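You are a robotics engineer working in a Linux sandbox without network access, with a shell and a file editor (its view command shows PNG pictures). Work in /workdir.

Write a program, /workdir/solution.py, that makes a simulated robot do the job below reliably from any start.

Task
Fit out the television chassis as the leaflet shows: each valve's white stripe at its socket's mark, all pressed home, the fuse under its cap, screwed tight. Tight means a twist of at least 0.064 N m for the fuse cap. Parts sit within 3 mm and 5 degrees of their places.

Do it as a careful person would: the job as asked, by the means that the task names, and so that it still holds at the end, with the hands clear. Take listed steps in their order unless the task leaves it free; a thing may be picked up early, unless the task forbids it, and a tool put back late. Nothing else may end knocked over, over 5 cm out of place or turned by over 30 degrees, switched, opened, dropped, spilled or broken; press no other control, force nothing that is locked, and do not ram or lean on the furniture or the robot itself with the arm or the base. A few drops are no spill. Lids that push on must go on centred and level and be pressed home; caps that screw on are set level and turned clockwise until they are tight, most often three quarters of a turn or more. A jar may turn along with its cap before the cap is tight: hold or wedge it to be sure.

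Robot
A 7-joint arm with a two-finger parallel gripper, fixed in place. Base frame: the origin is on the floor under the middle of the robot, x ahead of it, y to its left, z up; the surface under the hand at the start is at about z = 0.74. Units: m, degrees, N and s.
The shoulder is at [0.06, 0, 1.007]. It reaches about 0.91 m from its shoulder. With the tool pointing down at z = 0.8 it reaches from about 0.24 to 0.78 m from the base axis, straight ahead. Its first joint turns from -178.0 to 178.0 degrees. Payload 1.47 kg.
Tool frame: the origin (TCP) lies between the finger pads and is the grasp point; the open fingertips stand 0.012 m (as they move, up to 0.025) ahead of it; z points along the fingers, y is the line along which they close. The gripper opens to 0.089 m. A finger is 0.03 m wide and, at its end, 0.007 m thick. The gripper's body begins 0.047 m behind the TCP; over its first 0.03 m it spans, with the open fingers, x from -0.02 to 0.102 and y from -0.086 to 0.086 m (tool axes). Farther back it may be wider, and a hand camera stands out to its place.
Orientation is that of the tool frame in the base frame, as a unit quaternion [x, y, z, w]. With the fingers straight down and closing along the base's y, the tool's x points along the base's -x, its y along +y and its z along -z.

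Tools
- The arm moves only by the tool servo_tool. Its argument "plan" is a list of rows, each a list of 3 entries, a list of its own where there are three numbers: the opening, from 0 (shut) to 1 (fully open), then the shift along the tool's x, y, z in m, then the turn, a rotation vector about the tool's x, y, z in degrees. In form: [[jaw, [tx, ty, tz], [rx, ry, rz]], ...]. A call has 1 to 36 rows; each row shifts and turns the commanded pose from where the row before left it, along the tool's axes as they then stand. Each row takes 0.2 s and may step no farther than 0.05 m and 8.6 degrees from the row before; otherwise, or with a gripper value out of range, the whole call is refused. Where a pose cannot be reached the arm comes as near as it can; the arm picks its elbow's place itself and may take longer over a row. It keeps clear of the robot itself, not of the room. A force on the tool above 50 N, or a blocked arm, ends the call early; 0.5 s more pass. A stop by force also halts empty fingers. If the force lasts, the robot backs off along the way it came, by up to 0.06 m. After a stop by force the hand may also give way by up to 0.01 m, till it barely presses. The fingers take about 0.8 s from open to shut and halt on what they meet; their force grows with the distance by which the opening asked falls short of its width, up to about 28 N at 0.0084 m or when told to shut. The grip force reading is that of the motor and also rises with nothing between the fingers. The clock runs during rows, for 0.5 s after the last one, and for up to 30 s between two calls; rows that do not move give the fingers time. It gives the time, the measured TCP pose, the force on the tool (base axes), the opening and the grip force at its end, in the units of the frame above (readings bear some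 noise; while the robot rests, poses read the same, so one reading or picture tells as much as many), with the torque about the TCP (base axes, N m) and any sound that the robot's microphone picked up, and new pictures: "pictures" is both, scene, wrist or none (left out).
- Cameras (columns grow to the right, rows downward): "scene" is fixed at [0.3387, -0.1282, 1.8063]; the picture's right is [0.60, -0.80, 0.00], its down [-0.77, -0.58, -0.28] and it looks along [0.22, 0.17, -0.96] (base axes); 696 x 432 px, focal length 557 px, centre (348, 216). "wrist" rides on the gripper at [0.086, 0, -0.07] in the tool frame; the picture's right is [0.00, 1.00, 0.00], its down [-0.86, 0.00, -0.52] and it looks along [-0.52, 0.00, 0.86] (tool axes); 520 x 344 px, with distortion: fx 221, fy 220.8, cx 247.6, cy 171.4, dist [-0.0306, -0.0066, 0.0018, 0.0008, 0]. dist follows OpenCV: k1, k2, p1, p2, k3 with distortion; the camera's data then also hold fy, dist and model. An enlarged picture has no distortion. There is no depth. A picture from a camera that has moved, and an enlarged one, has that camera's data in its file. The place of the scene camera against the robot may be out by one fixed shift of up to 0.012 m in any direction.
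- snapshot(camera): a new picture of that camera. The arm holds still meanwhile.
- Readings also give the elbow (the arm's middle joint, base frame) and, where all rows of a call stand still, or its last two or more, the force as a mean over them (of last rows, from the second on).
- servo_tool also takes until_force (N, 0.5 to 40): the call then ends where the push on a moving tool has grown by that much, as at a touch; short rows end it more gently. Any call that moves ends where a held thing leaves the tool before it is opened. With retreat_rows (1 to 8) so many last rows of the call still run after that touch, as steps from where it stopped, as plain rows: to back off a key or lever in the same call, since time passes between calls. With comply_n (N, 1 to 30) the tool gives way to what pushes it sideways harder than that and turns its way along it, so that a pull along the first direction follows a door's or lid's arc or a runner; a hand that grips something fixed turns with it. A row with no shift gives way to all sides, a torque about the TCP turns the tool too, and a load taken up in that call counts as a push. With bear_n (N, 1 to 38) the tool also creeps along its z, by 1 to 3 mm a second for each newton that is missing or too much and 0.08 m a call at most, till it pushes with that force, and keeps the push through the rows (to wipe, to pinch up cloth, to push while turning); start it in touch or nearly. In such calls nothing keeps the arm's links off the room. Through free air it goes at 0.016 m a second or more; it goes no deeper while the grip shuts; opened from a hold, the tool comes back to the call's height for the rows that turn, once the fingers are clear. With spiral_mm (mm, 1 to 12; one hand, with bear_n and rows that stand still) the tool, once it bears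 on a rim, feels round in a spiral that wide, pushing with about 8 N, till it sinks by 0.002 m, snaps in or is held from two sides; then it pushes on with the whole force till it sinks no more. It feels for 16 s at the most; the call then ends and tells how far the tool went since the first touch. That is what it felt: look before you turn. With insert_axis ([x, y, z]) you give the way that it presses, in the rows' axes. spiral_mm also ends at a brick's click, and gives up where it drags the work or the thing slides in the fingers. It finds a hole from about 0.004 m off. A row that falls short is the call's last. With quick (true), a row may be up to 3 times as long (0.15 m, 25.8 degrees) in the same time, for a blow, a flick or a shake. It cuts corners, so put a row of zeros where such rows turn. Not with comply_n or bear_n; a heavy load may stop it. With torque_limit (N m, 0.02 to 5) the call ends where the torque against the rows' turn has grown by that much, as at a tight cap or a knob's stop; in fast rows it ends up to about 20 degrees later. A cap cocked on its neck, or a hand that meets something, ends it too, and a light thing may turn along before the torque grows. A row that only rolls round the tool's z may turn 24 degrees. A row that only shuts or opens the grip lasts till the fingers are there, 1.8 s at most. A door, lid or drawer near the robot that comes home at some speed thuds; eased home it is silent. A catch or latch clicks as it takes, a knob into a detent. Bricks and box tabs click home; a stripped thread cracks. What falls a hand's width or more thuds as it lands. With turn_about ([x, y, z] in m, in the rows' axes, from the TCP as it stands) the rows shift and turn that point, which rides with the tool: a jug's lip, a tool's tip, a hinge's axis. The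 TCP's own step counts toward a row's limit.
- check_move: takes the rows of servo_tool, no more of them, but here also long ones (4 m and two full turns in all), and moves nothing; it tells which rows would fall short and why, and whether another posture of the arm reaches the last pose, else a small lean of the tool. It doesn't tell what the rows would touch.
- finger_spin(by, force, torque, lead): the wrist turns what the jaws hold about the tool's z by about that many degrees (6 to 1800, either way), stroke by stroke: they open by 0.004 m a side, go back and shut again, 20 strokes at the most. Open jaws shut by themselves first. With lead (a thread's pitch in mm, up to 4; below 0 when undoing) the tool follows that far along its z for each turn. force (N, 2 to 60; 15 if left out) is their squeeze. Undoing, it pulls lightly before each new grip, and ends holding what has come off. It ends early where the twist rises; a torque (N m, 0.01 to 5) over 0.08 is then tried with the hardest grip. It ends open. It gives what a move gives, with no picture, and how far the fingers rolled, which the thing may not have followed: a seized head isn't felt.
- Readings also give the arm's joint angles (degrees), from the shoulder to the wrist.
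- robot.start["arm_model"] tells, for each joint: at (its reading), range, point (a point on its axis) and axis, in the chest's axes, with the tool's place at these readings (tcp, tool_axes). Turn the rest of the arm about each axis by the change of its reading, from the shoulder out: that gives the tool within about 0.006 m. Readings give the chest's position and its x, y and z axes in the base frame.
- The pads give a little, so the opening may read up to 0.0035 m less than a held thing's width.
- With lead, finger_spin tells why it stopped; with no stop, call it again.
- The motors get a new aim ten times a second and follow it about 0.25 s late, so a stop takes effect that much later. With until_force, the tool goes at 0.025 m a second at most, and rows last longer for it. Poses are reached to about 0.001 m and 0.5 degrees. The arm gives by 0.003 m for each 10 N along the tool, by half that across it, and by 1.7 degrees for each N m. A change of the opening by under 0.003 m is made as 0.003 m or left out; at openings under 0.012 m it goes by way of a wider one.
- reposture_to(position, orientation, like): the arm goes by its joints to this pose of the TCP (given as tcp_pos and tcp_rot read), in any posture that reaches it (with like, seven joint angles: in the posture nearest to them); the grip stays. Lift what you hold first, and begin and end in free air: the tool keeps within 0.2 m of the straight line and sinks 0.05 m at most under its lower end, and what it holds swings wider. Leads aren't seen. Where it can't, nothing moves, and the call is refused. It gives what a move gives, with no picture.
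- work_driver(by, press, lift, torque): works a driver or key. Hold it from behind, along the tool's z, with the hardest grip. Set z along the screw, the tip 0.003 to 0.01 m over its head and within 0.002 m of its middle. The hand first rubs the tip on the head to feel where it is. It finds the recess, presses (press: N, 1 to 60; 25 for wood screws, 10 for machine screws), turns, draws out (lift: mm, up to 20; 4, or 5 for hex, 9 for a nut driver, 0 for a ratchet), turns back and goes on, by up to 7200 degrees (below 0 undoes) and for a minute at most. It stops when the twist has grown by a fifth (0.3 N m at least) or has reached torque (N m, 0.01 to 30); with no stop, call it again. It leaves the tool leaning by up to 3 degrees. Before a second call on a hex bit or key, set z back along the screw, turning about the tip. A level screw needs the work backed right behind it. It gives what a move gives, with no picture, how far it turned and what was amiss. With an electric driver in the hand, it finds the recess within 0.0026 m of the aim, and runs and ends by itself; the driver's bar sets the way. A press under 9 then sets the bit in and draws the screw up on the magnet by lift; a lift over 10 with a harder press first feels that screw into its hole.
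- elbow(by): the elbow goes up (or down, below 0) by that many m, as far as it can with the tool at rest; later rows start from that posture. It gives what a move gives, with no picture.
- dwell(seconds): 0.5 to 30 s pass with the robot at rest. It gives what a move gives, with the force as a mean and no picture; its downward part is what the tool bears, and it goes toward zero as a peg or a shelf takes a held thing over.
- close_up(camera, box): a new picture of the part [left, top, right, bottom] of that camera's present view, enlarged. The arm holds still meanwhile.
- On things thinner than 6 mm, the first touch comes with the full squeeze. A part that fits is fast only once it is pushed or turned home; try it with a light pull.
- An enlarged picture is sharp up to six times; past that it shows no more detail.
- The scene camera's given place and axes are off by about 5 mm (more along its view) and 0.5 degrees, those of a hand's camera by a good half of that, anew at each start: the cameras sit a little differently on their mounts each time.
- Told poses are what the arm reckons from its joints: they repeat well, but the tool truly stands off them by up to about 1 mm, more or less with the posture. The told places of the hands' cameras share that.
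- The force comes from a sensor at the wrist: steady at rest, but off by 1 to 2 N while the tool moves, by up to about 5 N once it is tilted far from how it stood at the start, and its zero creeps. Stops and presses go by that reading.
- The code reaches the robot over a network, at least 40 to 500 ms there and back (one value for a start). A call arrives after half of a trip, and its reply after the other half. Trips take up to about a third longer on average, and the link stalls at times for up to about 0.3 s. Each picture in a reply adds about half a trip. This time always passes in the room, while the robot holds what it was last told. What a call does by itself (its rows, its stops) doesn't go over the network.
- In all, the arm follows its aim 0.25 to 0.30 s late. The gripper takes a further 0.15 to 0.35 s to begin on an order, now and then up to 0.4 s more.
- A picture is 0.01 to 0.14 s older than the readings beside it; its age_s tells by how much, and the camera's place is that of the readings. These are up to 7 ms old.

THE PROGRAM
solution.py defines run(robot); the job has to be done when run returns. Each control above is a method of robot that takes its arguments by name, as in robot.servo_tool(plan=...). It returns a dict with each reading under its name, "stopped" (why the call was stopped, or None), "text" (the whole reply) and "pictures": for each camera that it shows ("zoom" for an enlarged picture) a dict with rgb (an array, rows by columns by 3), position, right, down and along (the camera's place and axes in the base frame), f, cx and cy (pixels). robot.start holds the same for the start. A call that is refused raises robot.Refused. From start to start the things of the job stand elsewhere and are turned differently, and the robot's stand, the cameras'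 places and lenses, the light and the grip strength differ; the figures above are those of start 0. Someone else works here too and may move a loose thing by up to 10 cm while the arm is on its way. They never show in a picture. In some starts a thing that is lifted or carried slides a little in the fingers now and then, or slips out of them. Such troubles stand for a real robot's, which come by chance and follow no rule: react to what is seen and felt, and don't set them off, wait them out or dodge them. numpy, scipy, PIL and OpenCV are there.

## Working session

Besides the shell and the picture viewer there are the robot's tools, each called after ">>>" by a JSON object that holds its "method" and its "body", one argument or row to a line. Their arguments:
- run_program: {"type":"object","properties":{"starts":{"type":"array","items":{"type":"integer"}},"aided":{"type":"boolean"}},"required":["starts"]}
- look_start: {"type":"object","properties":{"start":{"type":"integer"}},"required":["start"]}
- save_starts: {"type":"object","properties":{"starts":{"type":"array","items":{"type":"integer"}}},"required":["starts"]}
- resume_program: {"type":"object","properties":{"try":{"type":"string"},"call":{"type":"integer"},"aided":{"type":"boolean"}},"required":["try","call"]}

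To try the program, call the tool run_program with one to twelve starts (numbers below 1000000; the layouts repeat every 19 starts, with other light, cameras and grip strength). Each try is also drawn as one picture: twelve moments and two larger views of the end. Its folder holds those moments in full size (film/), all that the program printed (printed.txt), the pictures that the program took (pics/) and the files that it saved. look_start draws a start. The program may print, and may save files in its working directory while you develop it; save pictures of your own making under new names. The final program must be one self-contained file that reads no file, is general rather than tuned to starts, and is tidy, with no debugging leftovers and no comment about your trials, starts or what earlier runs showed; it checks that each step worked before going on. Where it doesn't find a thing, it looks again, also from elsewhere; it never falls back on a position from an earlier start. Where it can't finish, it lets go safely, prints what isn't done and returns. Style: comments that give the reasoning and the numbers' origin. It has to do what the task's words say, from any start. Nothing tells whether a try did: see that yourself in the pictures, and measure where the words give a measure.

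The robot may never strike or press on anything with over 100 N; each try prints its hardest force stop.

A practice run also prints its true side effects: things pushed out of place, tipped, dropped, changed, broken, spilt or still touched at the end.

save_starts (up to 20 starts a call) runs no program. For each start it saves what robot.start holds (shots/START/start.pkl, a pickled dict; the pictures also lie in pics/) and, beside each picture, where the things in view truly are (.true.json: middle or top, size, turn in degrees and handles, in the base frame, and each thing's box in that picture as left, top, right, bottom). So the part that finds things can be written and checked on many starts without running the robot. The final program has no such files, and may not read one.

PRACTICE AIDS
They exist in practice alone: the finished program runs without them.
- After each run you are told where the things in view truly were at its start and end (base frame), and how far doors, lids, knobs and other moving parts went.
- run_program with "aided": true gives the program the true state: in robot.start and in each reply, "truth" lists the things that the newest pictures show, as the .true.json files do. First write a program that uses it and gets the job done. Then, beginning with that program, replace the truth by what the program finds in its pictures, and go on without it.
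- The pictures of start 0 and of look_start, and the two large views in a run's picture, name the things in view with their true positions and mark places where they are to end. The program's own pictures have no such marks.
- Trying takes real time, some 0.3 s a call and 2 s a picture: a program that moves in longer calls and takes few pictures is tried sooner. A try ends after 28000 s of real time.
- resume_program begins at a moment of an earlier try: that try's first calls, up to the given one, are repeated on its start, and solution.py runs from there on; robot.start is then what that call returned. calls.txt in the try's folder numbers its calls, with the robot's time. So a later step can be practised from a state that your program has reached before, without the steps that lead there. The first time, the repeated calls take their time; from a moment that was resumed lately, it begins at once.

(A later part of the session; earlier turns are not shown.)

```bash
cd /workdir && cat src/30_vision.py
```

```text
# ---------------------------------------------------------------------------------------------
# Seeing: pictures, and shapes fitted to them
# ---------------------------------------------------------------------------------------------

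class Optics:
    """What all pictures share: the error of the camera's mount (a shift and a rotation vector
    in the camera's axes), the hue of the chassis's grey, the colours against that, and the
    bodies that carry each ground colour, once they are known."""

    def __init__(self):
        self.mount = np.zeros(6)
        self.grey = np.zeros(2)
        self.colours = np.array([row[1:] for row in COLOURS], np.float32)
        self.grounds = {}


class View:
    """An enlarged (and so undistorted) wrist picture; in_front holds the hand's own solids."""

    def __init__(self, picture, optics, in_front):
        self.optics, self.in_front = optics, in_front
        self.size = np.array(np.shape(picture["rgb"])[1::-1]) // 2 * 2
        self.rgb = np.asarray(picture["rgb"])[:self.size[1], :self.size[0]]
        self.f = picture["f"]
        self.centre = np.array([picture["cx"], picture["cy"]]) - 0.5  # pixel centres are whole
        self.told_eye = np.array(picture["position"])
        self.told_axes = np.array([picture["right"], picture["down"], picture["along"]])
        self.contrast = self.shares = None
        self.remount()
        self.ignore([])

    def remount(self):
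        self.eye = self.told_eye + self.optics.mount[:3] @ self.told_axes
        self.axes = rotation(self.optics.mount[3:]).T @ self.told_axes

    def project(self, points):
        local = (points - self.eye) @ self.axes.T
        return self.centre + self.f * local[..., :2] / np.maximum(local[..., 2:], MM)

    def on_plane(self, pixels, height):
        ray = np.c_[(pixels - self.centre) / self.f, np.ones(len(pixels))] @ self.axes
        return self.eye + ray * (height - self.eye[2]) / np.minimum(ray[:, 2:], -0.01)

    def shows(self, points, border=3):
        pixels = self.project(points)
        return ((pixels > border) & (pixels < self.size - border)).all(-1)

    def sample(self, image, pixels):
        """Values of an image of this view's size at pixels (rows, columns, 2)."""
        return cv2.remap(image, pixels.astype(np.float32), None, cv2.INTER_LINEAR,
                         borderMode=cv2.BORDER_REPLICATE)

    def gradients(self):
        """Products gxx, gxy, gyy of the colour's gradient against the brightness nearby, in
        units of a weak edge: three times the grain, or 2 % a pixel. The offset of 20 keeps the
        grain of dark parts from counting."""
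        if self.contrast is None:
            image = cv2.GaussianBlur(self.rgb.astype(np.float32), (0, 0), 0.9)
            level = cv2.blur(cv2.blur(image, (9, 9)), (9, 9)) + 20
            gx, gy = (cv2.Sobel(image, -1, *order, scale=1 / 8) / level
                      for order in ((1, 0), (0, 1)))
            products = np.dstack([dot(gx, gx), dot(gx, gy), dot(gy, gy)])
            grain = np.median(products[::4, ::4, 0] + products[::4, ::4, 2])
            self.contrast = products / np.float32(max(9 * grain, 0.02 ** 2))
        return self.contrast

    def hues(self):
        """log(red / green), log(blue / green) and log brightness, at half the resolution."""
        small = cv2.resize(self.rgb.astype(np.float32), None, fx=0.5, fy=0.5,
                           interpolation=cv2.INTER_AREA)
        r, g, b = np.moveaxis(np.log(cv2.GaussianBlur(small, (0, 0), 0.6) + 4), -1, 0)
        grey = self.optics.grey
        return np.dstack([r - g - grey[0], b - g - grey[1], (r + g + b) / 3]).astype(np.float32)

    def cover(self, outlines):
        """A half-resolution mask of where the hulls of these sets of points show."""
        mask = np.zeros(self.size[::-1] // 2, np.uint8)
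        for outline in outlines:
            if ((outline - self.eye) @ self.axes[2]).max() > 0.02:
                corners = np.clip(self.project(outline) / 2, -5000, 5000).astype(np.int32)
                cv2.fillConvexPoly(mask, cv2.convexHull(corners), 1)
        return mask > 0

    def possible_grounds(self):
        """For each ground colour, a mask of where it may show, with two pixels to spare."""
        masks = [np.ones(self.size[::-1] // 2, bool)] * GROUNDS
        for name, bodies in self.optics.grounds.items():
            mask = self.cover(body.solids.outlines()[0] for body in bodies)
            masks[COLOUR_NAMES.index(name)] = binary_dilation(mask, iterations=2)
            if name == "mat":
                masks[COLOUR_NAMES.index("table")] = binary_dilation(~mask, iterations=2)
        return masks

    def features(self, possible):
        """The hues, with brightness taken against the light that falls on the ground nearby."""
        hues = self.hues()
        light = weight = 0
        for (mean, spread), where in zip(self.optics.colours[:GROUNDS], possible):
            off = (hues[..., :2] - mean[:2]) / spread[:2]
            match = np.exp(-dot(off, off) / 4) * where + np.float32(1e-4)
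            light, weight = light + match * (hues[..., 2] - mean[2]), weight + match
        blur = 0.1 * self.f / 2 / 4  # a tenth of a radian: some 3 cm on the bench
        both = cv2.resize(np.dstack([light, weight]), None, fx=0.25, fy=0.25,
                          interpolation=cv2.INTER_AREA)
        both = cv2.resize(cv2.GaussianBlur(both, (0, 0), blur), hues.shape[1::-1])
        hues[..., 2] -= both[..., 0] / both[..., 1]
        return hues

    def colour_shares(self):
        """For each pixel and colour, its chance (0 to 255). A part's colour competes only with
        the ground's, since parts share their colours; a ground colour competes with all."""
        if self.shares is None:
            possible = self.possible_grounds()
            features = self.features(possible)
            likely = np.zeros(features.shape[:2] + (len(COLOUR_NAMES),), np.float32)
            for (name, *_), (mean, spread) in zip(COLOURS, self.optics.colours):
                off = (features - mean) / spread
                density = (1 + dot(off, off) / 6) ** -4.5 / spread.prod()  # Student's t
                likely[..., COLOUR_NAMES.index(name)] += density
            likely[..., :GROUNDS] *= np.dstack(possible)
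            rivals = likely + likely[..., :GROUNDS].sum(-1, keepdims=True) + 12  # 12: any colour
            rivals[..., :GROUNDS] = likely.sum(-1, keepdims=True) + 12
            self.shares = (255 * likely / rivals).astype(np.uint8)
        return self.shares

    def cells(self, points):
        """Row and column of points in the half-resolution images."""
        pixels = ((self.project(points) + 0.5) / 2).astype(int)
        pixels = np.clip(pixels, 0, self.size // 2 - 1)
        return pixels[..., 1], pixels[..., 0]

    def ignore(self, outlines):
        """Let the colours of known things, and of the hand, not count in a search."""
        self.counts = ~self.cover([*outlines, *self.in_front.outlines()])

    def sees(self, points, solids):
        """Which points lie in the picture with nothing in front of them."""
        seen = self.shows(points)
        if seen.any():
            solids = Solids.join([solids, self.in_front])
            centre = points[seen].mean(0)
            radius = norm(points[seen] - centre).max() + 0.02
            solids = solids.near(np.linspace(centre, self.eye, 12), radius)
            seen[seen] = ~solids.hide(points[seen], self.eye)
        return seen


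COARSE = (4, 3, 3, 2, 2, 1.5, 1, 1, 0.7, 0.5)  # search widths (mm) from a guess some 5 mm off
FINE = (1.5, 1, 1, 0.7, 0.5, 0.4, 0.3, 0.3)
FLAT = np.eye(6)[[0, 1, 5]]  # motions of a thing that stays on its level
LEVEL = np.eye(6)[[0, 1, 2, 5]]
UPRIGHT = np.eye(6)[:3]


def visible_edges(body, view, others):
    """Indices of the body's edge points that the view shows."""
    edges, eye = body.shape.edges, apply(inverse(body.T), view.eye)[0]
    rays = unit(eye - edges[:, :3])
    first, second = dot(rays, edges[:, 6:9]), dot(rays, edges[:, 9:12])
    drawn = np.where(edges[:, 12] > 0, np.maximum(first, second) > 0.1, first * second < 0)
    chosen = np.flatnonzero(drawn & (np.abs(dot(rays, edges[:, 3:6])) < 0.95))
    chosen = chosen[view.sees(apply(body.T, edges[chosen, :3]), others)]
    if len(body.shape.solids.half) > 1:
        chosen = chosen[~body.shape.solids.hide(edges[chosen, :3], eye, own=True)]
    return chosen


def match_edges(body, view, chosen, spread):
    """Search the picture across each edge point for an edge that runs the same way.

    Returns the points, the directions searched, the offsets found along them and their
    support (0 to 1). Edges near the expected place count more, by a bell of that spread.
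    """
    edges = body.shape.edges[chosen]
    points = apply(body.T, edges[:, :3])
    tangents = edges[:, 3:6] @ body.T[:3, :3].T
    across = unit(cross(points - view.eye, tangents))
    pixels = view.project(points)
    normal = unit(view.project(points + 0.1 * MM * tangents) - pixels)[:, ::-1] * [-1, 1]
    scale = dot(view.project(points + 0.1 * MM * across) - pixels, normal) / (0.1 * MM)
    spread = np.maximum(spread * np.abs(scale), 0.7)[:, None]  # now in pixels
    reach = int(min(2.5 * spread.max() + 2, 45))
    steps = np.arange(-reach, reach + 1.0)
    g = view.sample(view.gradients(), pixels[:, None] + steps[:, None] * normal[:, None])
    nx, ny = normal[:, :1], normal[:, 1:]
    power = np.maximum(g[..., 0] * nx * nx + 2 * g[..., 1] * nx * ny + g[..., 2] * ny * ny, 0)
    strength = np.sqrt(power)
    aligned = np.maximum(power - 3 * (g[..., 0] + g[..., 2] - power), 0)[:, 1:-1]
    before, here, after = strength[:, :-2], strength[:, 1:-1], strength[:, 2:]
    peak = (here > before) & (here >= after)
    where = steps[1:-1] + peak * (after - before) / np.maximum(4 * here - 2 * (before + after), 1e-6)
    weight = peak * aligned / (aligned + 1) * np.exp(-0.5 * (where / spread) ** 2)
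    pull = weight * np.sqrt(here)  # between two edges, lean toward the stronger
    offsets = dot(pull, where) / (pull.sum(1) + 1e-9) / scale
    return points, across, offsets, weight.max(1)


def fit(body, views, others, spreads, free=None, with_mount=False):
    """Move the body till its edges lie on those of the pictures, from coarse to fine (mm).

    free: rows (move, spin) that span the motions allowed; all six if left out.
    with_mount: also correct the camera's mount, which needs views from all round.
    """
    free = np.eye(6) if free is None else np.array(free, float)
    count = len(free) + 6 * with_mount
    arm = max(0.015, body.shape.solids.half.max())
    damping = 0.3 * np.r_[free ** 2 @ np.repeat([1, arm ** 2], 3), np.repeat([0.03, 0.002], 3)]
    for step, spread in enumerate(spreads):
        if step % 3 == 0:
            chosen = [visible_edges(body, view, others) for view in views]
        normal, pull = np.diag(damping[:count]), np.zeros(count)
        for view, indices in zip(views, chosen):
            if len(indices):
                points, across, offsets, weights = match_edges(body, view, indices, spread * MM)
                J = np.c_[across, cross(points - body.middle, across)] @ free.T
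                if with_mount:
                    J = np.c_[J, -across @ view.axes.T,
                              -cross(points - view.eye, across) @ view.axes.T]
                normal += (J.T * weights) @ J
                pull += (J.T * weights) @ offsets
        # Soft matches pull only part of the way, so each step is lengthened.
        change = 1.4 * np.linalg.solve(normal, pull)
        motion = change[:len(free)] @ free
        body.T = nudge(body.T, motion[:3], motion[3:], body.middle)
        if with_mount:
            views[0].optics.mount += change[-6:]
            for view in views:
                view.remount()
    return body


def edge_support(body, views, others, spread=0.5):
    """The support of every edge point that the views show."""
    found = [match_edges(body, view, chosen, spread * MM)[3] for view in views
             for chosen in [visible_edges(body, view, others)] if len(chosen)]
    return np.concatenate(found) if found else np.zeros(1)


def find_stripe(valve_, views, others):
    """The angle by which a standing valve's stripe lies off its -x, and how far round the base
    from the camera it was seen; None if no view shows it.

    The stripe is 14 degrees wide and at least half as bright again as the base on both sides.
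    A millimetre across the view makes 4 degrees, so the valve is refitted in each view alone.
    """
    normals = heading(np.arange(360.0) + 180)
    points = 14.6 * MM * normals + np.arange(5, 17, 2)[:, None, None] * MM * Z
    found = []
    for view in views:
        toward = view.eye - valve_.T[:3, 3]
        across = np.r_[unit(cross(Z, toward)), 0, 0, 0]
        T = fit(part_at(valve_.kind, valve_.T), [view], others, FINE, [across]).T
        spots = apply(T, points.reshape(-1, 3))
        seen = view.sees(spots, others).reshape(-1, 360).mean(0) > 0.6
        green = view.sample(view.rgb[..., 1], view.project(spots).reshape(-1, 360, 2))
        level = np.log(np.median(green, axis=0) + 8)
        rise = np.roll(level, -3) - np.roll(level, 3)
        aside = angle(normals @ T[:3, :3].T, toward * [1, 1, 0])
        score = np.minimum(np.roll(rise, 7), -np.roll(rise, -7))
        score *= np.roll(seen, 10) * np.roll(seen, -10) * (aside < 62)
        if score.max() > 0.3 and angle(toward, Z) > 20:
            span = score.argmax() + np.arange(-13, 14)
            bright = level[span % 360] - max(level[span[[0, -1]] % 360])
            bright = np.clip(bright / bright.max(), 0.25, 0.75) - 0.25
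            found.append((aside[score.argmax()], wrap(np.average(span, weights=bright))))
    return min(found)[::-1] if found else None


def colour_match(shape, poses, views):
    """For each pose, the share of the shape's picture that has the right colour, less a part
    for such colour 4 mm outside its outline. Patches that do not count weigh a
    little against it, so that a glimpse is not taken for a match."""
    paint, edges = shape.paint, shape.edges[::len(shape.edges) // 130 * 2 + 1]
    colours = paint[:, 7].astype(int)
    outward, own = edges[:, 6:9] + edges[:, 9:12], np.unique(colours)
    centres = apply(poses, paint[:, :3].mean(0))[:, 0]
    sums = np.zeros((4, len(poses)))

    def add(row, which, points, weights, values):
        points = (poses[which, :3, :3] @ points[..., None])[..., 0] + poses[which, :3, 3]
        cells = view.cells(points)
        counts = view.counts[cells] * view.shows(points)
        sums[row] += np.bincount(which, weights * counts * values(cells) / 255, len(poses))
        sums[row + 1] += np.bincount(which, weights * (0.15 + 0.85 * counts), len(poses))

    for view in views:
        shown = np.flatnonzero(view.shows(centres, 10))
        for some in np.array_split(shown, len(shown) // 3000 + 1) if len(shown) else ():
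            shares = view.colour_shares()
            toward = (unit(view.eye - centres[some])[:, None] @ poses[some, :3, :3])[:, 0]
            facing = toward @ paint[:, 3:6].T
            rows, spots = np.nonzero(facing > 0.25)
            add(0, some[rows], paint[spots, :3], facing[rows, spots] * paint[spots, 6],
                lambda cells: shares[(*cells, colours[spots])])
            rows, spots = np.nonzero((toward @ edges[:, 6:9].T) * (toward @ edges[:, 9:12].T) < 0.04)
            aside = cross(cross(toward[rows], outward[spots]), toward[rows])
            add(2, some[rows], edges[spots, :3] + 4 * MM * unit(aside), 1,
                lambda cells: shares[cells][:, own].max(1))
    inside, outside = sums[::2] / np.maximum(sums[1::2], 1e-9)
    return inside * (1 - 0.7 * outside)


def mosaic(views, points, colours, unseen=0.0):
    """How far each point looks like one of the colours, as a mean over the views."""
    numbers = [COLOUR_NAMES.index(colour) for colour in colours]
    total, count = np.full(len(points), 1e-9 * unseen), np.full(len(points), 1e-9)
    for view in views:
        shown = np.flatnonzero(view.shows(points))
        shown = shown[view.counts[view.cells(points[shown])]]
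        shares = view.colour_shares()[view.cells(points[shown])]
        total[shown] += np.minimum(shares[:, numbers].sum(1) / 255, 1)
        count[shown] += 1
    return total / count


def median_hue(views, points):
    return np.median(np.concatenate([view.hues()[view.cells(points[view.shows(points)])][:, :2]
                                     for view in views]), axis=0)
```

```bash
cd /workdir && cat src/40_bench.py
```

```text
# ---------------------------------------------------------------------------------------------
# The model of the bench, and how its things are found in pictures
# ---------------------------------------------------------------------------------------------

SIZE_CLASSES = (FAT, TALL, SHORT, CAN), (SELECTOR, KNOB, FUSE_CAP), (TOP_CAP,), (FUSE,)


def rest_turns(kind):
    """Orientations that a loose part may have: on either end, lying, or propped up."""
    turns = [np.eye(3), turn(Y, 180)]
    for tilt, step in ((90, 15), (28, 45), (62, 45)):
        turns += [turn(Z, a) @ turn(Y, tilt) for a in range(0, 360, step)]
    if kind is SELECTOR:  # the only part that is not round
        turns += [turn(Z, a) for a in range(20, 180, 20)]
        turns += [turn(Z, a) @ turn(Y, 180) for a in range(20, 180, 20)]
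        turns += [turn(Z, a) @ turn(X, 90) for a in range(0, 360, 20)]
    return np.array(turns)


def lowest(kind, R):
    """How far the part reaches below its middle in the orientations R."""
    solids = kind.shape.solids
    up = R[..., 2, None, :]
    lean = np.hypot(up[..., 0], up[..., 1])
    across = np.where(solids.round, solids.half[:, 0] * lean,
                      dot(np.abs(up[..., :2]), solids.half[:, :2]))
    along = dot(up, kind.middle - solids.poses[:, :3, 3]) + np.abs(up[..., 2]) * solids.half[:, 2]
    return (across + along).max(-1)


def overlap(a, b):
    """Whether two parts claim the same room: the core of one lies inside the other."""
    def inside(one, other):
        core = np.linspace(one.kind.bottom + 4 * MM, one.kind.top - 4 * MM, 9)[:, None] * Z
        return other.solids.distances(apply(one.T, core)).min() < -1.5 * MM
    return norm(a.middle - b.middle) < a.kind.size + b.kind.size and (inside(a, b) or inside(b, a))


class Guesses:
    """Poses that a part of one kind might have, scored by colour alone."""

    def __init__(self, kind, poses, views):
        scores = colour_match(kind.shape, poses, views)
        self.kind, self.poses, self.scores = kind, poses[scores > 0.3], scores[scores > 0.3]
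        self.middles = apply(self.poses, kind.middle)[:, 0]

    def promise(self):
        return max(self.scores.max(initial=0) - 0.3, 0) * self.kind.size

    def score_near(self, place, views):
        near = (norm(self.middles - place) < 0.1) & (self.scores > 0)
        self.scores[near] = colour_match(self.kind.shape, self.poses[near], views)

    def take(self, place, count):
        """The best few guesses near a place that are unlike each other; they are struck off."""
        for _ in range(count):
            scores = self.scores * (norm(self.middles - place) < 0.025)
            if scores.max(initial=0) <= 0.3:
                return
            best = self.poses[scores.argmax()]
            alike = norm(self.middles - self.middles[scores.argmax()]) < 0.3 * self.kind.size + 2 * MM
            self.scores[alike & (np.abs(self.poses[:, :3, 2] @ best[:3, 2]) > 0.85)] = 0
            yield part_at(self.kind, best)


class Bench:
    """Where everything is believed to be."""

    def __init__(self):
        self.optics = Optics()
        self.chassis = self.table = self.mat = self.rack = self.block = self.leaflet = None
        self.parts = []
        self.bare = np.zeros((0, 3))
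        self.doubted = []  # places where a part was seen but could not be had

    @property
    def fixtures(self):
        things = self.table, self.mat, self.rack, self.block, self.chassis, self.leaflet
        return [thing for thing in things if thing]

    def solids(self, *without):
        return solids_of(body for body in self.fixtures + self.parts if body not in without)

    def clutter(self, *without):
        """Outlines of the things whose colours could be taken for a part's."""
        return [*self.chassis.solids.outlines()[1:], apply(self.leaflet.T, LEAFLET_CORNERS),
                *solids_of(part for part in self.parts if part not in without).outlines()]

    def seat_pose(self, kind, number):
        return self.chassis.T @ shift(np.array(SEATS[kind][number]) * MM)

    def seat_under(self, part):
        """The number of the seat in or on which a part stands, or None."""
        for number in range(part.kind.count):
            off = part.T[:3, 3] - self.seat_pose(part.kind, number)[:3, 3]
            if norm(off[:2]) < 6 * MM and -5 * MM < off[2] < part.kind.mouth + 5 * MM:
                return number if angle(part.axis, Z) < 20 else None
        return None

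    def fuse_holes(self):
        """Poses in which the fuse would stand half hidden: in the block, or in its holder."""
        return np.r_[shift(apply(self.block.T, FUSE_HOLES * MM)), [self.seat_pose(FUSE, 0)]]

    def floor(self, points, inset=0.0):
        """The height of what a thing would rest on at these points; holes go down to the mat."""
        holes = np.r_[apply(self.rack.T, RACK_HOLES * MM), apply(self.block.T, FUSE_HOLES * MM)]
        low = self.mat.solids.top(points, self.table.T[2, 3], inset)
        high = solids_of([self.rack, self.block, self.chassis]).only([0, 1, 2]).top(points, low, inset)
        return np.where(norm((points[:, None] - holes)[..., :2]).min(1) < 0.012, low, high)

    def move_chassis(self, T):
        """Give the chassis a new pose; what is seated on it goes along."""
        for part in self.parts:
            if part.seat is not None:
                part.T = T @ inverse(self.chassis.T) @ part.T
        self.chassis.T = T

    def spot_chassis(self, view, heights):
        """The chassis's pose from one picture, or None. Every red spot is tried as the red
        socket at every turn; colours count against the grey between the sockets."""
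        hues = view.hues()
        paint = CHASSIS.paint[CHASSIS.paint[:, 5] > 0.9]
        colours = paint[:, 7].astype(int)
        plain = colours == COLOUR_NAMES.index("chassis")
        rows = [[row[0] for row in COLOURS].index(COLOUR_NAMES[number]) for number in colours]
        mean, spread = self.optics.colours[rows].transpose(1, 0, 2)
        red = cv2.blur(hues[..., 0] + hues[..., 1], (3, 3))
        rows, columns = np.nonzero(red > max(np.median(red) + 0.4, red.max() - 0.6))
        pixels = 2 * np.c_[columns, rows][::len(rows) // 150 + 1] + 0.5
        socket = np.array(SEATS[FAT][0]) * MM
        turns = turn(Z, np.arange(0, 360, 2.0))
        best, best_score = None, 0.45
        for height, pixel in itertools.product(heights, pixels):
            poses = pose(turns, view.on_plane(pixel[None], height + socket[2])) @ shift(-socket)
            seen = hues[view.cells(apply(poses, paint[:, :3]))]
            off = (seen - seen[:, plain].mean(1, keepdims=True) - mean) / spread
            scores = (1 / (1 + dot(off, off) / 12)) @ (paint[:, 6] / paint[:, 6].sum())
            if scores.max() > best_score:
                best, best_score = poses[scores.argmax()], scores.max()
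        return best

    def calibrate(self, views):
        """Fit the chassis and the camera's mount together, then take the grey's hue.
        Returns the mean support of the chassis's edges."""
        nothing = solids_of([])
        fit(self.chassis, views, nothing, (8, 6, 6), LEVEL)
        fit(self.chassis, views, nothing, (6, 5) + COARSE + 2 * FINE, LEVEL, with_mount=True)
        plain = CHASSIS.paint[CHASSIS.paint[:, 7] == COLOUR_NAMES.index("chassis"), :3]
        self.optics.grey += median_hue(views, apply(self.chassis.T, plain))
        self.optics.grounds["chassis"] = [self.chassis]
        top = self.chassis.T[2, 3] - CHASSIS_HEIGHT - MAT_HEIGHT
        self.table = Body(TABLE, shift([0.6, 0, top]))
        return edge_support(self.chassis, views, nothing).mean()

    def area(self, step, centre=None, radius=None):
        """A grid of table points: round a place, or all that lie near enough to the chassis."""
        if centre is None:
            centre, half = self.chassis.middle + 0.035 * X, np.array([0.33, 0.62])
        else:
            half = np.array([radius, radius])
        xy = centre[:2] + grid(*(np.arange(-h, h, step) for h in half))
        return np.c_[xy, np.full(len(xy), self.table.T[2, 3])]

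    def find_outline(self, image, points, half):
        """The pose of the rectangle with the highest values of a map just inside its outline
        and the lowest just outside; x points away from the robot."""
        image = image.reshape(len(np.unique(points[:, 0])), -1).astype(np.float32)
        step = norm(points[1] - points[0])
        reach = int(norm(half) / step) + 4
        offsets = grid(*[np.arange(-reach, reach + 1) * step] * 2)
        best, best_score = None, -np.inf
        for yaw in azimuth(self.chassis.T[:3, 0]) + np.arange(-45, 45, 1.5):
            outside = (np.abs(offsets @ turn(Z, yaw)[:2, :2]) - half).max(1)
            kernel = -np.sign(outside) * (np.abs(outside) < 0.01)
            kernel = (kernel / (kernel > 0).sum()).reshape(2 * reach + 1, -1)
            scores = cv2.filter2D(image, -1, kernel, borderType=cv2.BORDER_REPLICATE)
            if scores.max() > best_score:
                best, best_score = pose(turn(Z, yaw), points[scores.argmax()]), scores.max()
        return best

    def find_fixture(self, shape, views):
        """The mat, rack, block or leaflet, or None."""
        half, slope = shape.solids.half[0, :2], np.eye(4)
        if shape is LEAFLET:  # sought by its lowest strip: what hides the table behind the mat
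            points = self.area(4 * MM) + 4 * MM * Z
            image = 1 - mosaic(views, points, ["table"], unseen=1)
            image[apply(inverse(self.mat.T), points)[:, 0] < MAT.solids.half[0, 0] + 0.01] = 0
            half, slope = np.array([0.02, half[1]]), pose(turn(Y, -LEAFLET_SLOPE), -0.02 * X)
        elif shape is MAT:
            points = self.area(4 * MM) + MAT_HEIGHT * Z
            image = mosaic(views, points, ["mat", "wood"])
        else:
            points = self.area(4 * MM) + (MAT_HEIGHT + WOOD_HEIGHT) * Z
            image = mosaic(views, points, ["wood"])
            if shape is BLOCK:
                image[self.rack.solids.distances(points)[0] < 0.02] = 0
        T = self.find_outline(image, points, half)
        # Things that lie against its ends can mislead the map, so its edges decide lengthwise.
        slides = np.arange(-0.21, 0.21, 0.006) if shape is LEAFLET else [0]
        body = max((Body(shape, T @ slope @ shift(slide * Y)) for slide in slides),
                   key=lambda body: (edge_support(body, views, self.solids(), 4) - 0.3).sum())
        fit(body, views, self.solids(), (8, 6) + COARSE, FLAT)
        return body if edge_support(body, views, self.solids(), 1.5).mean() > 0.35 else None

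    def find_fixtures(self, views):
        """Fill in the fixtures that are still missing; True if all are then known."""
        if not self.mat:  # most of the area is bare table, so the median hue is the table's
            self.optics.colours[0, 0, :2] = median_hue(views, self.area(0.02))
        self.mat = self.mat or self.find_fixture(MAT, views)
        self.rack = self.rack or self.find_fixture(RACK, views)
        self.block = self.block or self.rack and self.find_fixture(BLOCK, views)
        self.leaflet = self.leaflet or self.mat and self.find_fixture(LEAFLET, views)
        if len(self.fixtures) < 6:
            return False
        self.optics.grounds.update(mat=[self.mat], wood=[self.rack, self.block])
        for view in views:
            view.shares = None
        return True

    def find_bare_ground(self, views):
        """Places round which, for 4 cm, the views show nothing but level table or mat."""
        places = self.area(0.03)
        places = places[places[:, 0] > self.chassis.middle[0] - 0.25]  # not by the table's edge
        patches = (places[:, None] + grid(*[np.linspace(-0.04, 0.04, 5)] * 2, [0])).reshape(-1, 3)
        patches[:, 2] = self.mat.solids.top(patches, patches[:, 2])
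        bare = mosaic(views, patches, ["table", "mat"]).reshape(len(places), -1).min(1) > 0.4
        heights = patches[:, 2].reshape(len(places), -1)
        places[:, 2] = heights[:, 0]
        self.bare = places[bare & (np.ptp(heights, axis=1) < MM)]

    def guesses(self, kind, views, centre, radius):
        """Poses in which a part could rest, at all places that show one of its colours."""
        places = self.area(np.clip(kind.width / 6, 2 * MM, 5 * MM), centre, radius)
        places = places[sum(view.shows(places + 0.02 * Z, 15) for view in views) >= 2]
        ground = self.mat.solids.top(places, places[:, 2])
        raised = solids_of([self.rack, self.block, self.chassis]).only([0, 1, 2]).top(places, ground)
        places = np.r_[np.c_[places[:, :2], ground], np.c_[places[:, :2], raised][raised > ground]]
        turns = rest_turns(kind)
        drops = np.round(lowest(kind, turns) / (4 * MM)) * 4 * MM
        colours = {COLOUR_NAMES[int(number)] for number in kind.shape.paint[:, 7]}
        poses = [self.fuse_holes()[:2 * (kind is FUSE)]]
        for drop in np.unique(drops):
            middles = places + drop * Z
            middles = middles[mosaic(views, middles, colours) > 0.5]
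            if len(middles):
                middles = middles[self.solids().distances(middles).min(0) > 2.5 * MM]
                some = turns[drops == drop, None]
                middles = middles + (lowest(kind, some) - drop)[..., None] * Z
                poses.append((pose(some, middles) @ shift(-kind.middle)).reshape(-1, 4, 4))
        poses = np.concatenate(poses)
        if kind in VALVES:  # upright in the rack, a valve has its spigot down a hole
            poses = poses[(poses[:, 2, 2] < 0.99) | (poses[:, 2, 3] < self.rack.T[2, 3] + 5 * MM)]
        if centre is not None:  # a part that was lost on its way in may stand in its seat
            taken = [part.seat for part in self.parts if part.kind is kind]
            for seat in (self.seat_pose(kind, k) for k in range(kind.count) if k not in taken):
                if norm((seat[:3, 3] - centre)[:2]) < radius:
                    poses = np.r_[poses, shift(np.outer([0, 0.7], kind.mouth * Z)) @ seat]
        return poses

    def rate(self, part, views, others):
        """How well a part explains the pictures, from 0 to 1: edges and colours both count.
        Pictures in which it has no edge to show say nothing."""
        edges = edge_support(part, views, others)
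        return np.sqrt(edges.sum() / (len(edges) + 10)
                       * colour_match(part.shape, part.T[None], views)[0])

    def settle_ends(self, part, views, others, spreads, free=None):
        """Fit a part both ways round; return the better fit and by how much it is better."""
        both = [fit(one, views, others, spreads, free) for one in (part.flipped(), part)]
        if part.kind.ring:
            votes = [(edge_support(Body(part.kind.ring, one.T), views, others) - 0.38).sum()
                     for one in both]
        else:
            votes = [100 * self.rate(one, views, others) for one in both]
        return both[int(votes[1] >= votes[0])], abs(votes[1] - votes[0])

    def refine(self, part, views):
        """A guess, fitted to the sharpest pictures of it and rated."""
        near = sorted((view for view in views if view.shows(part.middle, 15)),
                      key=lambda view: norm(view.eye - part.middle) / view.f)[:6]
        others = self.solids().near(part.middle[None], 0.25)
        if len(near) < 2:
            part.rating = 0
            return part
        free = LEVEL if abs(part.axis[2]) > 0.9999 else None  # what stands, stays upright
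        fit(part, near, others, (4, 3, 2, 1.5) if part.kind.size > 0.02 else (2, 2, 1.5, 1), free)
        if self.rate(part, near, others) > 0.3:
            part, _ = self.settle_ends(part, near, others, COARSE[4:], free)
        doubts = sum(norm(place - part.middle) < 0.015 for place in self.doubted)
        part.rating = self.rate(part, near, others) * self.rests(part) * 0.85 ** doubts
        return part

    def rests(self, part):
        """Whether a pose is possible: in a free seat, or else touching something, and neither
        in the table nor in another part. The limits allow for a rough fit."""
        clashes = [other.kind for other in self.parts if overlap(part, other)]
        if self.seat_under(part) is not None:
            return part.kind not in clashes
        bottom = part.middle[2] - lowest(part.kind, part.T[:3, :3])
        raised = solids_of([self.mat, self.rack, self.block, self.chassis])
        floor = raised.top(part.middle + grid(*[(-0.01, 0.01)] * 2, [0]), self.table.T[2, 3])
        return self.table.T[2, 3] - 4 * MM < bottom < floor.max() + 0.012 and not clashes

    def missing(self, kind):
        return kind.count - sum(part.kind is kind for part in self.parts)

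    def might_be_new(self, lead):
        rivals = next(kinds for kinds in SIZE_CLASSES if lead.kind in kinds)
        return any(map(self.missing, rivals)) and not any(overlap(lead, part) for part in self.parts)

    def believed(self, part, views, close):
        """Whether a fit is good enough to count. Near by, false fits rate under 0.3, and true
        ones over 0.4 even for a grey can on the grey table. But any bright edge rates up to 0.6
        as a fuse, so that must be seen near by, and plainly unless it stands in a hole."""
        if not close:
            return part.rating > 0.45 and part.kind is not FUSE
        sunk = norm((self.fuse_holes()[:, :3, 3] - part.middle)[:, :2]).min() < 6 * MM
        plain = part.kind is not FUSE or sunk or self.rate(part, views, self.solids()) > 0.62
        return part.rating > 0.33 and plain

    def find_parts(self, views, centre=None, radius=None, hint=None):
        """Search the views for missing parts, everywhere or round a place. Returns leads: the
        fits that were not good enough, best first, which may be worth a closer look.

        Large kinds come first and what is found no longer counts, so that a piece of a large
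        part is not taken for a small one. At each place, kinds of like size compete, and so
        does the hint, a part as it was last seen; smaller kinds than its own are left out.
        """
        def merit(part):
            return (part.rating - 0.35) * part.kind.size ** 0.5

        leads = []
        for kinds in SIZE_CLASSES:
            for view in views:
                view.ignore(self.clutter())
            pools = [Guesses(kind, self.guesses(kind, views, centre, radius), views)
                     for kind in kinds if self.missing(kind)]
            hints = [hint] if hint and hint.kind in kinds else []
            patience = 12 if centre is None else 2
            while pools and patience:
                lead = max(pools, key=Guesses.promise)
                if not hints and not lead.promise():
                    break
                place = hint.middle if hints else lead.middles[lead.scores.argmax()]
                tried, hints = hints + [part for pool in pools for part in pool.take(place, 3)], []
                part = max((self.refine(part, views) for part in tried), key=merit)
                if not self.believed(part, views, close=hint is not None):
                    leads.append(part)
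                    patience -= 1
                    continue
                self.parts.append(part)
                for view in views:
                    view.ignore(self.clutter())
                pools = [pool for pool in pools if self.missing(pool.kind)]
                for pool in pools:
                    pool.score_near(part.middle, views)
            if hint and hint.kind in kinds:
                break
        return sorted((part for part in leads if part.rating > 0.2), key=merit, reverse=True)

    def polish(self, part, views):
        """Fit a part finely. Pictures tell heights and small tilts worst, so what nearly stands
        or lies flat is taken to do so, and what nearly touches the ground is put on it."""
        def align(axis, direction):
            part.T = nudge(part.T, 0, rotation_vector(swing(axis, direction)), part.middle)

        kind, others = part.kind, self.solids(part).near(part.middle[None], 0.25)
        fit(part, views, others, FINE)
        if kind is FUSE and part.axis[2] < 0:  # its ends are alike
            part.T = part.flipped().T
        if abs(part.axis[2]) < 1.5 * MM / kind.size:
            align(part.axis, part.axis * [1, 1, 0])
        for axis in part.T[:3, :3].T[2 * (kind is not SELECTOR):]:
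            if abs(axis[2]) > np.cos(np.radians(8)):
                align(axis, axis[2] * Z)
        fit(part, views, others, FINE[3:], LEVEL)
        skin = part.solids.skin(4 * MM)
        gap = (skin[:, 2] - self.floor(skin, 3 * MM)).min()
        if abs(gap) < 5 * MM and self.seat_under(part) is None:
            part.T = shift(-gap * Z) @ part.T
            fit(part, views, others, FINE[1:], FLAT)

    def recognise(self, part, views):
        """Replace a part by what close views show at its place. Returns the part of its kind
        that is there, or None. Loose neighbours that the views show are refitted too."""
        if part in self.parts:
            self.parts.remove(part)
        place, known = part.middle, list(self.parts)
        self.find_parts(views, place, part.kind.size + 0.01, part)
        for other in self.parts:
            if other.seat is None and sum(view.shows(other.middle, 30) for view in views) > 1:
                self.polish(other, views)
        found = [other for other in self.parts if other not in known and other.kind is part.kind]
        return min(found, key=lambda other: norm(other.middle - place), default=None)
```

```bash
cd /workdir && cat src/50_space.py src/70_arm.py
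```

```text
# ---------------------------------------------------------------------------------------------
# The robot's shape and reach, and the free room round it
# ---------------------------------------------------------------------------------------------

FULL_OPENING = 88.9 * MM


def knuckle_angle(opening):
    """Each finger rides on a 55 mm link, which points straight ahead at an opening of 18 mm."""
    return np.arccos((opening / MM / 2 - 9) / 55)


def fingertip(opening):
    """How far the fingertips stand ahead of the TCP: 12 mm when open, 25 mm at the most."""
    return (55 * np.sin(knuckle_angle(opening)) - 30) * MM


class Hand:
    """Solids that enclose the gripper at all openings from narrow to wide, and points on them.

    Each point has a grade, the least margin that it must keep (see Room): the fingers may come
    closest to things, then their links, then the body, camera and wrist.
    """

    def __init__(self, narrow, wide):
        inner, outer, tip = narrow / MM / 2, wide / MM / 2, fingertip(narrow) / MM
        elbow = 35 + 54.5 * np.cos(knuckle_angle(wide) - np.radians(30))  # 86 mm when open
        fingers, links = Shape(), Shape()
        for side in (1, -1):
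            fingers.solid((-16, side * inner, tip - 10), (16, side * (outer + 8), tip))
            fingers.solid((-16, side * inner, tip - 38), (16, side * (outer + 11.5), tip - 10))
            links.solid((-16, side * inner, tip - 53), (16, side * (outer + 20), tip - 38))
            links.solid((-16, side * inner, -47), (16, side * (outer + 34), tip - 53))
        links.solid((-18, -elbow, -100), (18, elbow, min(tip - 62, -47)))
        body = (Shape().solid((-22, -53, -77), (22, 53, -47)).solid((-38, -53, -150), (38, 53, -77))
                .solid((72, -16, -100), (106, 16, -62)).solid((38, -12, -140), (80, 12, -85))
                .solid((-56, -18, -150), (-38, 18, -81)).rod(58, -180, -150).rod(46, -290, -180))
        self.fingers = Solids.join([fingers.solids, links.solids])
        skins = fingers.solids.skin(7 * MM), links.solids.skin(14 * MM), body.solids.skin(28 * MM)
        self.points = np.concatenate(skins)
        self.grades = np.repeat([0, 1, 2], [len(skin) for skin in skins])

    def holding(self, shape, T):
        """This hand with a shape held at the pose T in the tool's frame."""
        hand, skin = copy.copy(self), apply(T, shape.solids.skin(8 * MM))
        hand.points, hand.grades = np.r_[self.points, skin], np.r_[self.grades, [0] * len(skin)]
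        return hand


@functools.cache
def hand_for(opening, play=0):
    return Hand(opening, min(opening + play, FULL_OPENING))


ANY_OPENING = Hand(0, FULL_OPENING)  # where this is clear, the fingers may open and shut


class Room:
    """Free room as maps of heights, one for each margin. Nothing on the bench overhangs, so
    whatever is clear here can also be lifted straight up."""
    CORNER, CELLS = np.array([-0.1, -0.9]), (1300, 1800)  # cells of 1 mm
    ASIDE, ABOVE = (2, 4, 8, 16, 64), (1, 2, 6, 14, 60)  # margins in mm; the last is the arm's
    TIGHT, SNUG, ROOMY, AIRY, ARM = range(5)

    def __init__(self, outlines, floor, limits):
        """outlines: sets of points, each blocking all under its hull; limits: the same for the
        part of the floor that is free at all."""
        def paint(outline, height):
            corners = ((outline[:, :2] - self.CORNER) / MM - 0.5)[:, ::-1] * 16
            cv2.fillConvexPoly(heights, cv2.convexHull(corners.astype(np.int32)),
                               height / MM * 10, shift=4)

        heights = np.full(self.CELLS, 30000, np.int16)  # in tenths of a mm
        paint(limits, floor)
        for outline in sorted(outlines, key=lambda outline: outline[:, 2].max()):
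            paint(outline, outline[:, 2].max())
        octagon = np.ones((5, 5), np.uint8)
        octagon[::4, ::4] = 0
        maps = []
        for aside, above in zip(np.diff((0, *self.ASIDE)), self.ABOVE):
            heights = cv2.dilate(heights, octagon, iterations=int(aside) // 2)
            maps.append(heights + 10 * above)
        self.maps = np.array(maps)

    def above(self, points, grades):
        """How far points lie above all that is within their margins."""
        cells = ((points[..., :2] - self.CORNER) / MM).astype(np.int32)
        rows, columns = (np.clip(cells[..., k], 0, self.CELLS[k] - 1) for k in (0, 1))
        return points[..., 2] - self.maps[grades, rows, columns] * (MM / 10)

    def clear(self, hand, poses, level, strides=(61, 11, 1)):
        """Which poses of the hand keep at least the margin of that level. A sample of its
        points weeds out most of the others quickly."""
        clear = np.ones(len(poses), bool)
        grades = np.maximum(hand.grades, level)
        for stride in strides:
            left = np.flatnonzero(clear)
            for some in np.array_split(left, len(left) // (500 * stride) + 1):
                points = apply(poses[some], hand.points[::stride])
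                clear[some] = self.above(points, grades[::stride]).min(1) > 0
        return clear

    def level(self, hand, poses):
        """The highest level at which each pose is clear, or -1."""
        levels = np.full(len(poses), -1)
        for level in range(self.ARM):
            left = np.flatnonzero(levels == level - 1)
            levels[left] += self.clear(hand, poses[left], level)
        return levels


class Kinematics:
    """The arm as robot.start describes it. The third joint is kept at zero, so that upper arm
    and forearm lie in one upright plane and the elbow stays high."""

    def __init__(self, start, tool):
        model = start["arm_model"]
        chest = pose(np.transpose(start["chest axes"]), start["chest position"])
        self.start_joints, self.start_tool = np.array(model["at"]), tool
        self.points = apply(chest, np.array(model["point"]))
        self.axes = unit(model["axis"] @ chest[:3, :3].T)
        self.low, self.high = np.array(model["range"]).T + [[6], [-6]]  # room for fine moves
        self.high[3], self.low[5] = 164, -62  # beyond these the hand comes near the arm itself
        self.shoulder, elbow, wrist = self.points[[1, 3, 5]]
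        self.upper, self.lower = norm(elbow - self.shoulder), norm(wrist - elbow)
        self.upper_skew = np.radians(angle(elbow - self.shoulder, self.axes[2]))
        self.lower_skew = np.radians(angle(wrist - elbow, self.axes[4]))
        offset = apply(inverse(tool), wrist)[0]
        self.back, self.aside = -offset[2], norm(offset[:2])  # the wrist lies off the tool's axis

    def forward(self, joints):
        """Tool poses of postures (n, 7), and points along the core of forearm and wrist."""
        T, points, axes = np.eye(4), [], []
        for point, axis, change in zip(self.points, self.axes, (joints - self.start_joints).T):
            R = turn(axis, change)
            T = T @ pose(R, point - R @ point)
            points.append(apply(T, point)[:, 0])
            axes.append(T[:, :3, :3] @ axis)
        core = [points[5] - back * axes[4] + side * axes[5]
                for back, side in ((0, -0.04), (0, 0.04), (0.1, -0.03), (0.1, 0.03), (0.2, 0))]
        return T @ self.start_tool, np.stack(core, 1)

    def plausible(self, poses):
        """A quick test that rules out most poses that are too far or too near."""
        reach = poses[:, :3, 3] - self.back * poses[:, :3, 2] - self.shoulder
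        return (norm(reach) < self.upper + self.lower + self.aside) & (norm(reach[:, :2]) > 0.17)

    def arm_for(self, poses, phases):
        """Joints 1, 2 and 4, the forearm's axis and the sixth joint's axis, if the wrist lies
        off the tool's axis at these phases (which are readings of the last joint)."""
        x, y, z = (poses[..., :3, k] for k in range(3))
        out = np.cos(phases)[..., None] * x - np.sin(phases)[..., None] * y
        reach = poses[..., :3, 3] - self.back * z - self.aside * out - self.shoulder
        span = norm(reach)
        bend = np.arccos(np.clip((span ** 2 - self.upper ** 2 - self.lower ** 2)
                                 / (2 * self.upper * self.lower), -1, 1))
        first = np.arctan2(reach[..., 1], reach[..., 0])
        second = (np.arccos(reach[..., 2] / span) - self.upper_skew
                  - np.arctan2(self.lower * np.sin(bend), self.upper + self.lower * np.cos(bend)))
        fourth = bend + self.upper_skew + self.lower_skew
        pitch = second + fourth
        forearm = np.stack([np.sin(pitch) * np.cos(first), np.sin(pitch) * np.sin(first),
                            np.cos(pitch)], -1)
        return first, second, fourth, forearm, cross(out, z)

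    def solve(self, poses):
        """All postures that reach the poses: for each, the number of its pose and the joints.
        They lie at the phases where the sixth joint's axis is square to the forearm."""
        phases = np.linspace(-np.pi, np.pi, 25)
        skew = dot(*self.arm_for(poses[:, None], phases)[3:])
        numbers, k = np.nonzero(skew[:, :-1] * skew[:, 1:] < 0)
        share = skew[numbers, k] / (skew[numbers, k] - skew[numbers, k + 1])
        last = phases[k] + share * (phases[1] - phases[0])
        first, second, fourth, forearm, hinge = self.arm_for(poses[numbers], last)
        left, z = heading(np.degrees(first) + 90), poses[numbers, :3, 2]
        fifth = np.arctan2(dot(cross(left, hinge), forearm), dot(left, hinge))
        sixth = np.arctan2(dot(cross(forearm, z), hinge), dot(forearm, z))
        joints = np.degrees(np.c_[first, second, 0 * first, fourth, fifth, sixth, last])
        good = ((joints > self.low) & (joints < self.high)).all(1)
        good &= joints[:, 3] > np.degrees(self.upper_skew + self.lower_skew) + 12  # not stretched
        return numbers[good], joints[good]

    def postures(self, poses, room, like=None):
        """The best posture for each pose that keeps the arm clear, and its cost (inf if there
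        is none). Postures cost where the wrist is twisted or nearly straight, where the arm is
        nearly stretched or folded, and by their distance from the posture like."""
        numbers, joints = self.solve(poses)
        best, costs = np.zeros((len(poses), 7)), np.full(len(poses), np.inf)
        if len(joints):
            cost = ((joints[:, 4] / 120) ** 2 + 0.2 * (joints[:, 6] / 150) ** 4
                    + np.maximum(1 - np.abs(joints[:, 5]) / 25, 0) * 0.5
                    + np.maximum(np.abs(joints[:, 3] - 100) - 50, 0) / 20)
            if like is not None:
                cost += np.abs(joints - (like if like.ndim == 1 else like[numbers])).max(1) / 100
            cost[room.above(self.forward(joints)[1], Room.ARM).min(1) < 0] = np.inf
            order = np.argsort(-cost)  # of several values for one place, the last one stays
            best[numbers[order]], costs[numbers[order]] = joints[order], cost[order]
        return best, costs


# ---------------------------------------------------------------------------------------------
# The arm: moving, pressing and taking pictures
# ---------------------------------------------------------------------------------------------

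# How far the arm yields (m/N) outward, sideways and upward. Most of it is in the joints, so a
# push straight down would also shove the chassis, which slides at about 6 N.
GIVE = np.array([[0.6, 0, 0.32], [0, 0.8, 0], [0.32, 0, 0.65]]) * MM
# Pushes (N): to feel the ground, to enter a seat (a valve passes its mouth at 7), and the most
# that a push fit may need.
LIGHT, GENTLE, FIRM = 1.5, 9, 32


# A part in the hand, its width between the pads, its pose in the tool's frame, and the same as
# one picture makes it seem, which may be 3 mm off.
Load = collections.namedtuple("Load", "part width T seems")


class Arm:
    """The robot's calls in terms of poses. tool is the measured pose; aim is the commanded one,
    from which rows count; snapped tells whether a push fit was last heard to go in or out."""

    def __init__(self, robot, optics):
        self.robot, self.optics = robot, optics
        self.opening, self.load, self.snapped = FULL_OPENING, None, False
        self.read(robot.start)
        self.aim = self.tool
        self.kinematics = Kinematics(robot.start, self.tool)
        wrist = robot.start["pictures"]["wrist"]
        axes = np.transpose([wrist["right"], wrist["down"], wrist["along"]])
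        self.camera = inverse(self.tool) @ pose(axes, wrist["position"])
        self.f, self.centre = wrist["f"], np.array([wrist["cx"], wrist["cy"]])
        self.size = np.array(np.shape(wrist["rgb"])[1::-1])

    @property
    def hand(self):
        if self.load:
            return hand_for(self.load.width).holding(self.load.part.shape, self.load.T)
        return hand_for(self.opening)

    @property
    def held(self):
        """The part in the hand, where it now should be."""
        return part_at(self.load.part.kind, self.tool @ self.load.T)

    def read(self, reply):
        self.tool = pose(Rotation.from_quat(reply["tcp_rot"]).as_matrix(), reply["tcp_pos"])
        self.joints, self.width = np.array(reply["joint angles"]), reply["grip_width"]
        self.force = np.array(reply.get("mean force", reply["wrist_force"]))
        heard = reply.get("heard") or ""
        if "snap" in heard or "pop" in heard:
            self.snapped = heard.rfind("snap") > heard.rfind("pop")

    def holds(self, width):
        """The pads give by up to 3.5 mm; any other width means that something else is held."""
        return -4 * MM < self.width - width < 2.5 * MM

    def check(self, reply, may_touch=False):
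        """Take in a reply; True if the call ran to its end."""
        self.read(reply)
        if reply["stopped"]:
            self.aim = self.tool
        if self.load and self.width < self.load.width - 4 * MM:
            raise Trouble(f"the {self.load.part.kind.name} has left the fingers")
        if reply["stopped"] and not (may_touch and "force" in reply["stopped"]):
            raise Trouble(reply["stopped"])
        return not reply["stopped"]

    def slide(self, target, stride=0.015, **touch):
        """Go straight to a pose, and rest for two rows so that the force is read as a mean.
        Returns False if a touch ended it early."""
        change, jaw = inverse(self.aim) @ target, float(self.opening / FULL_OPENING)
        spin = rotation_vector(change[:3, :3])
        count = int(max(norm(change[:3, 3]) / stride, np.degrees(norm(spin)) / 6)) + 1
        rows = [[jaw, (rotation(-k * spin / count) @ change[:3, 3] / count).tolist(),
                 np.degrees(spin / count).tolist()] for k in range(count)]
        rows += [[jaw, [0, 0, 0], [0, 0, 0]]] * 2
        self.aim = target
        return all(self.check(self.robot.servo_tool(plan=rows[first:first + 36], **touch), touch)
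                   for first in range(0, len(rows), 36))

    def approach(self, target):
        """Go close to things, slowly. Returns how far short of the target something was
        touched, or 0. A touch far off counts only if it is felt a second time."""
        for _ in range(2):
            free = self.slide(target, until_force=5)
            short = norm(self.tool[:3, 3] - target[:3, 3])
            if free or short < 5 * MM:
                break
        if free and short > 4 * MM:
            self.aim = self.tool
            raise Trouble("the arm falls short")
        return 0 if free else short

    def grip(self, opening):
        self.opening = opening
        row = [float(opening / FULL_OPENING), [0, 0, 0], [0, 0, 0]]
        self.read(self.robot.servo_tool(plan=[row]))

    def rest(self, seconds=0.6):
        self.check(self.robot.dwell(seconds=seconds))

    def hop(self, joints, target=None, splits=3):
        """Go straight in the joints to a posture; target is its exact pose, if that matters.
        A way that is refused is gone in halves, and a short piece of it in rows."""
        target = self.kinematics.forward(joints[None])[0][0] if target is None else target
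        try:
            reply = self.robot.reposture_to(
                position=target[:3, 3].tolist(), like=joints.tolist(),
                orientation=Rotation.from_matrix(target[:3, :3]).as_quat().tolist())
        except self.robot.Refused:
            if splits and np.abs(joints - self.joints).max() > 15:
                self.hop((self.joints + joints) / 2, None, splits - 1)
                self.hop(joints, target, splits - 1)
            else:
                self.slide(target)
        else:
            self.aim = target
            self.check(reply)

    def spin(self, degrees):
        """Turn the cap in the hand along its thread, whose pitch is 2 mm. Returns whether it
        came tight. Tight is 0.064 N m; half as much again allows for the wrist's noise."""
        reply = self.robot.finger_spin(by=degrees, force=25, lead=2 * int(np.sign(degrees)),
                                       torque=0.1 if degrees > 0 else 0.5)
        self.read(reply)
        self.aim = self.tool
        return "twist" in (reply["stopped"] or "")

    def press(self, goal, push, rim=np.inf):
        """Lower the tool toward goal till it bears push or a snap is heard, then take the load
        off again. Returns the height above goal that it came down to.

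        Each step adds 3 N and lets most of the sideways force go, so the part centres itself on
        chamfers. Higher up than rim it pushes gently.
        """
        def step(move):
            upright = rotation(0.7 * rotation_vector(goal[:3, :3] @ self.tool[:3, :3].T))
            self.slide(pose(upright @ self.aim[:3, :3], self.aim[:3, 3] + move))
            return self.force - zero

        outward = turn(Z, azimuth(goal[:3, 3] - self.kinematics.shoulder))
        give, zero, load = outward @ GIVE @ outward.T, self.force, np.zeros(3)
        self.snapped = False
        for _ in range(50):
            height = self.tool[2, 3] - goal[2, 3]
            if (load[2] > (push if height < rim else min(push, GENTLE)) or self.snapped
                    or height < -6 * MM):
                break
            if load[2] > 1:
                load = step(give @ (load * [0.8, 0.8, 0] - min(3, push) * Z))
            else:
                load = step(give @ (load * [0.7, 0.7, 0]) - 1.4 * MM * Z)
        for _ in range(4):
            if load[2] > 2.5:
                self.aim = pose(goal[:3, :3], self.aim[:3, 3])
                load = step(give @ (0.8 * load))
        return height

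    def picture(self, place, radius):
        """An enlarged picture of what lies within a radius of a place."""
        local = apply(inverse(self.tool @ self.camera), place)[0]
        centre = self.centre + self.f * local[:2] / max(local[2], 0.02)
        half = max(self.f * radius / max(local[2], 0.02), self.size[1] / 12) * np.array([1.5, 1])
        low = np.clip(centre - half, 0, self.size - 24)
        box = np.r_[low, np.clip(centre + half, low + 24, self.size)].astype(int)
        picture = self.robot.close_up(camera="wrist", box=box.tolist())["pictures"]["zoom"]
        return View(picture, self.optics, hand_for(round(self.width, 3)).fingers.placed(self.tool))
```

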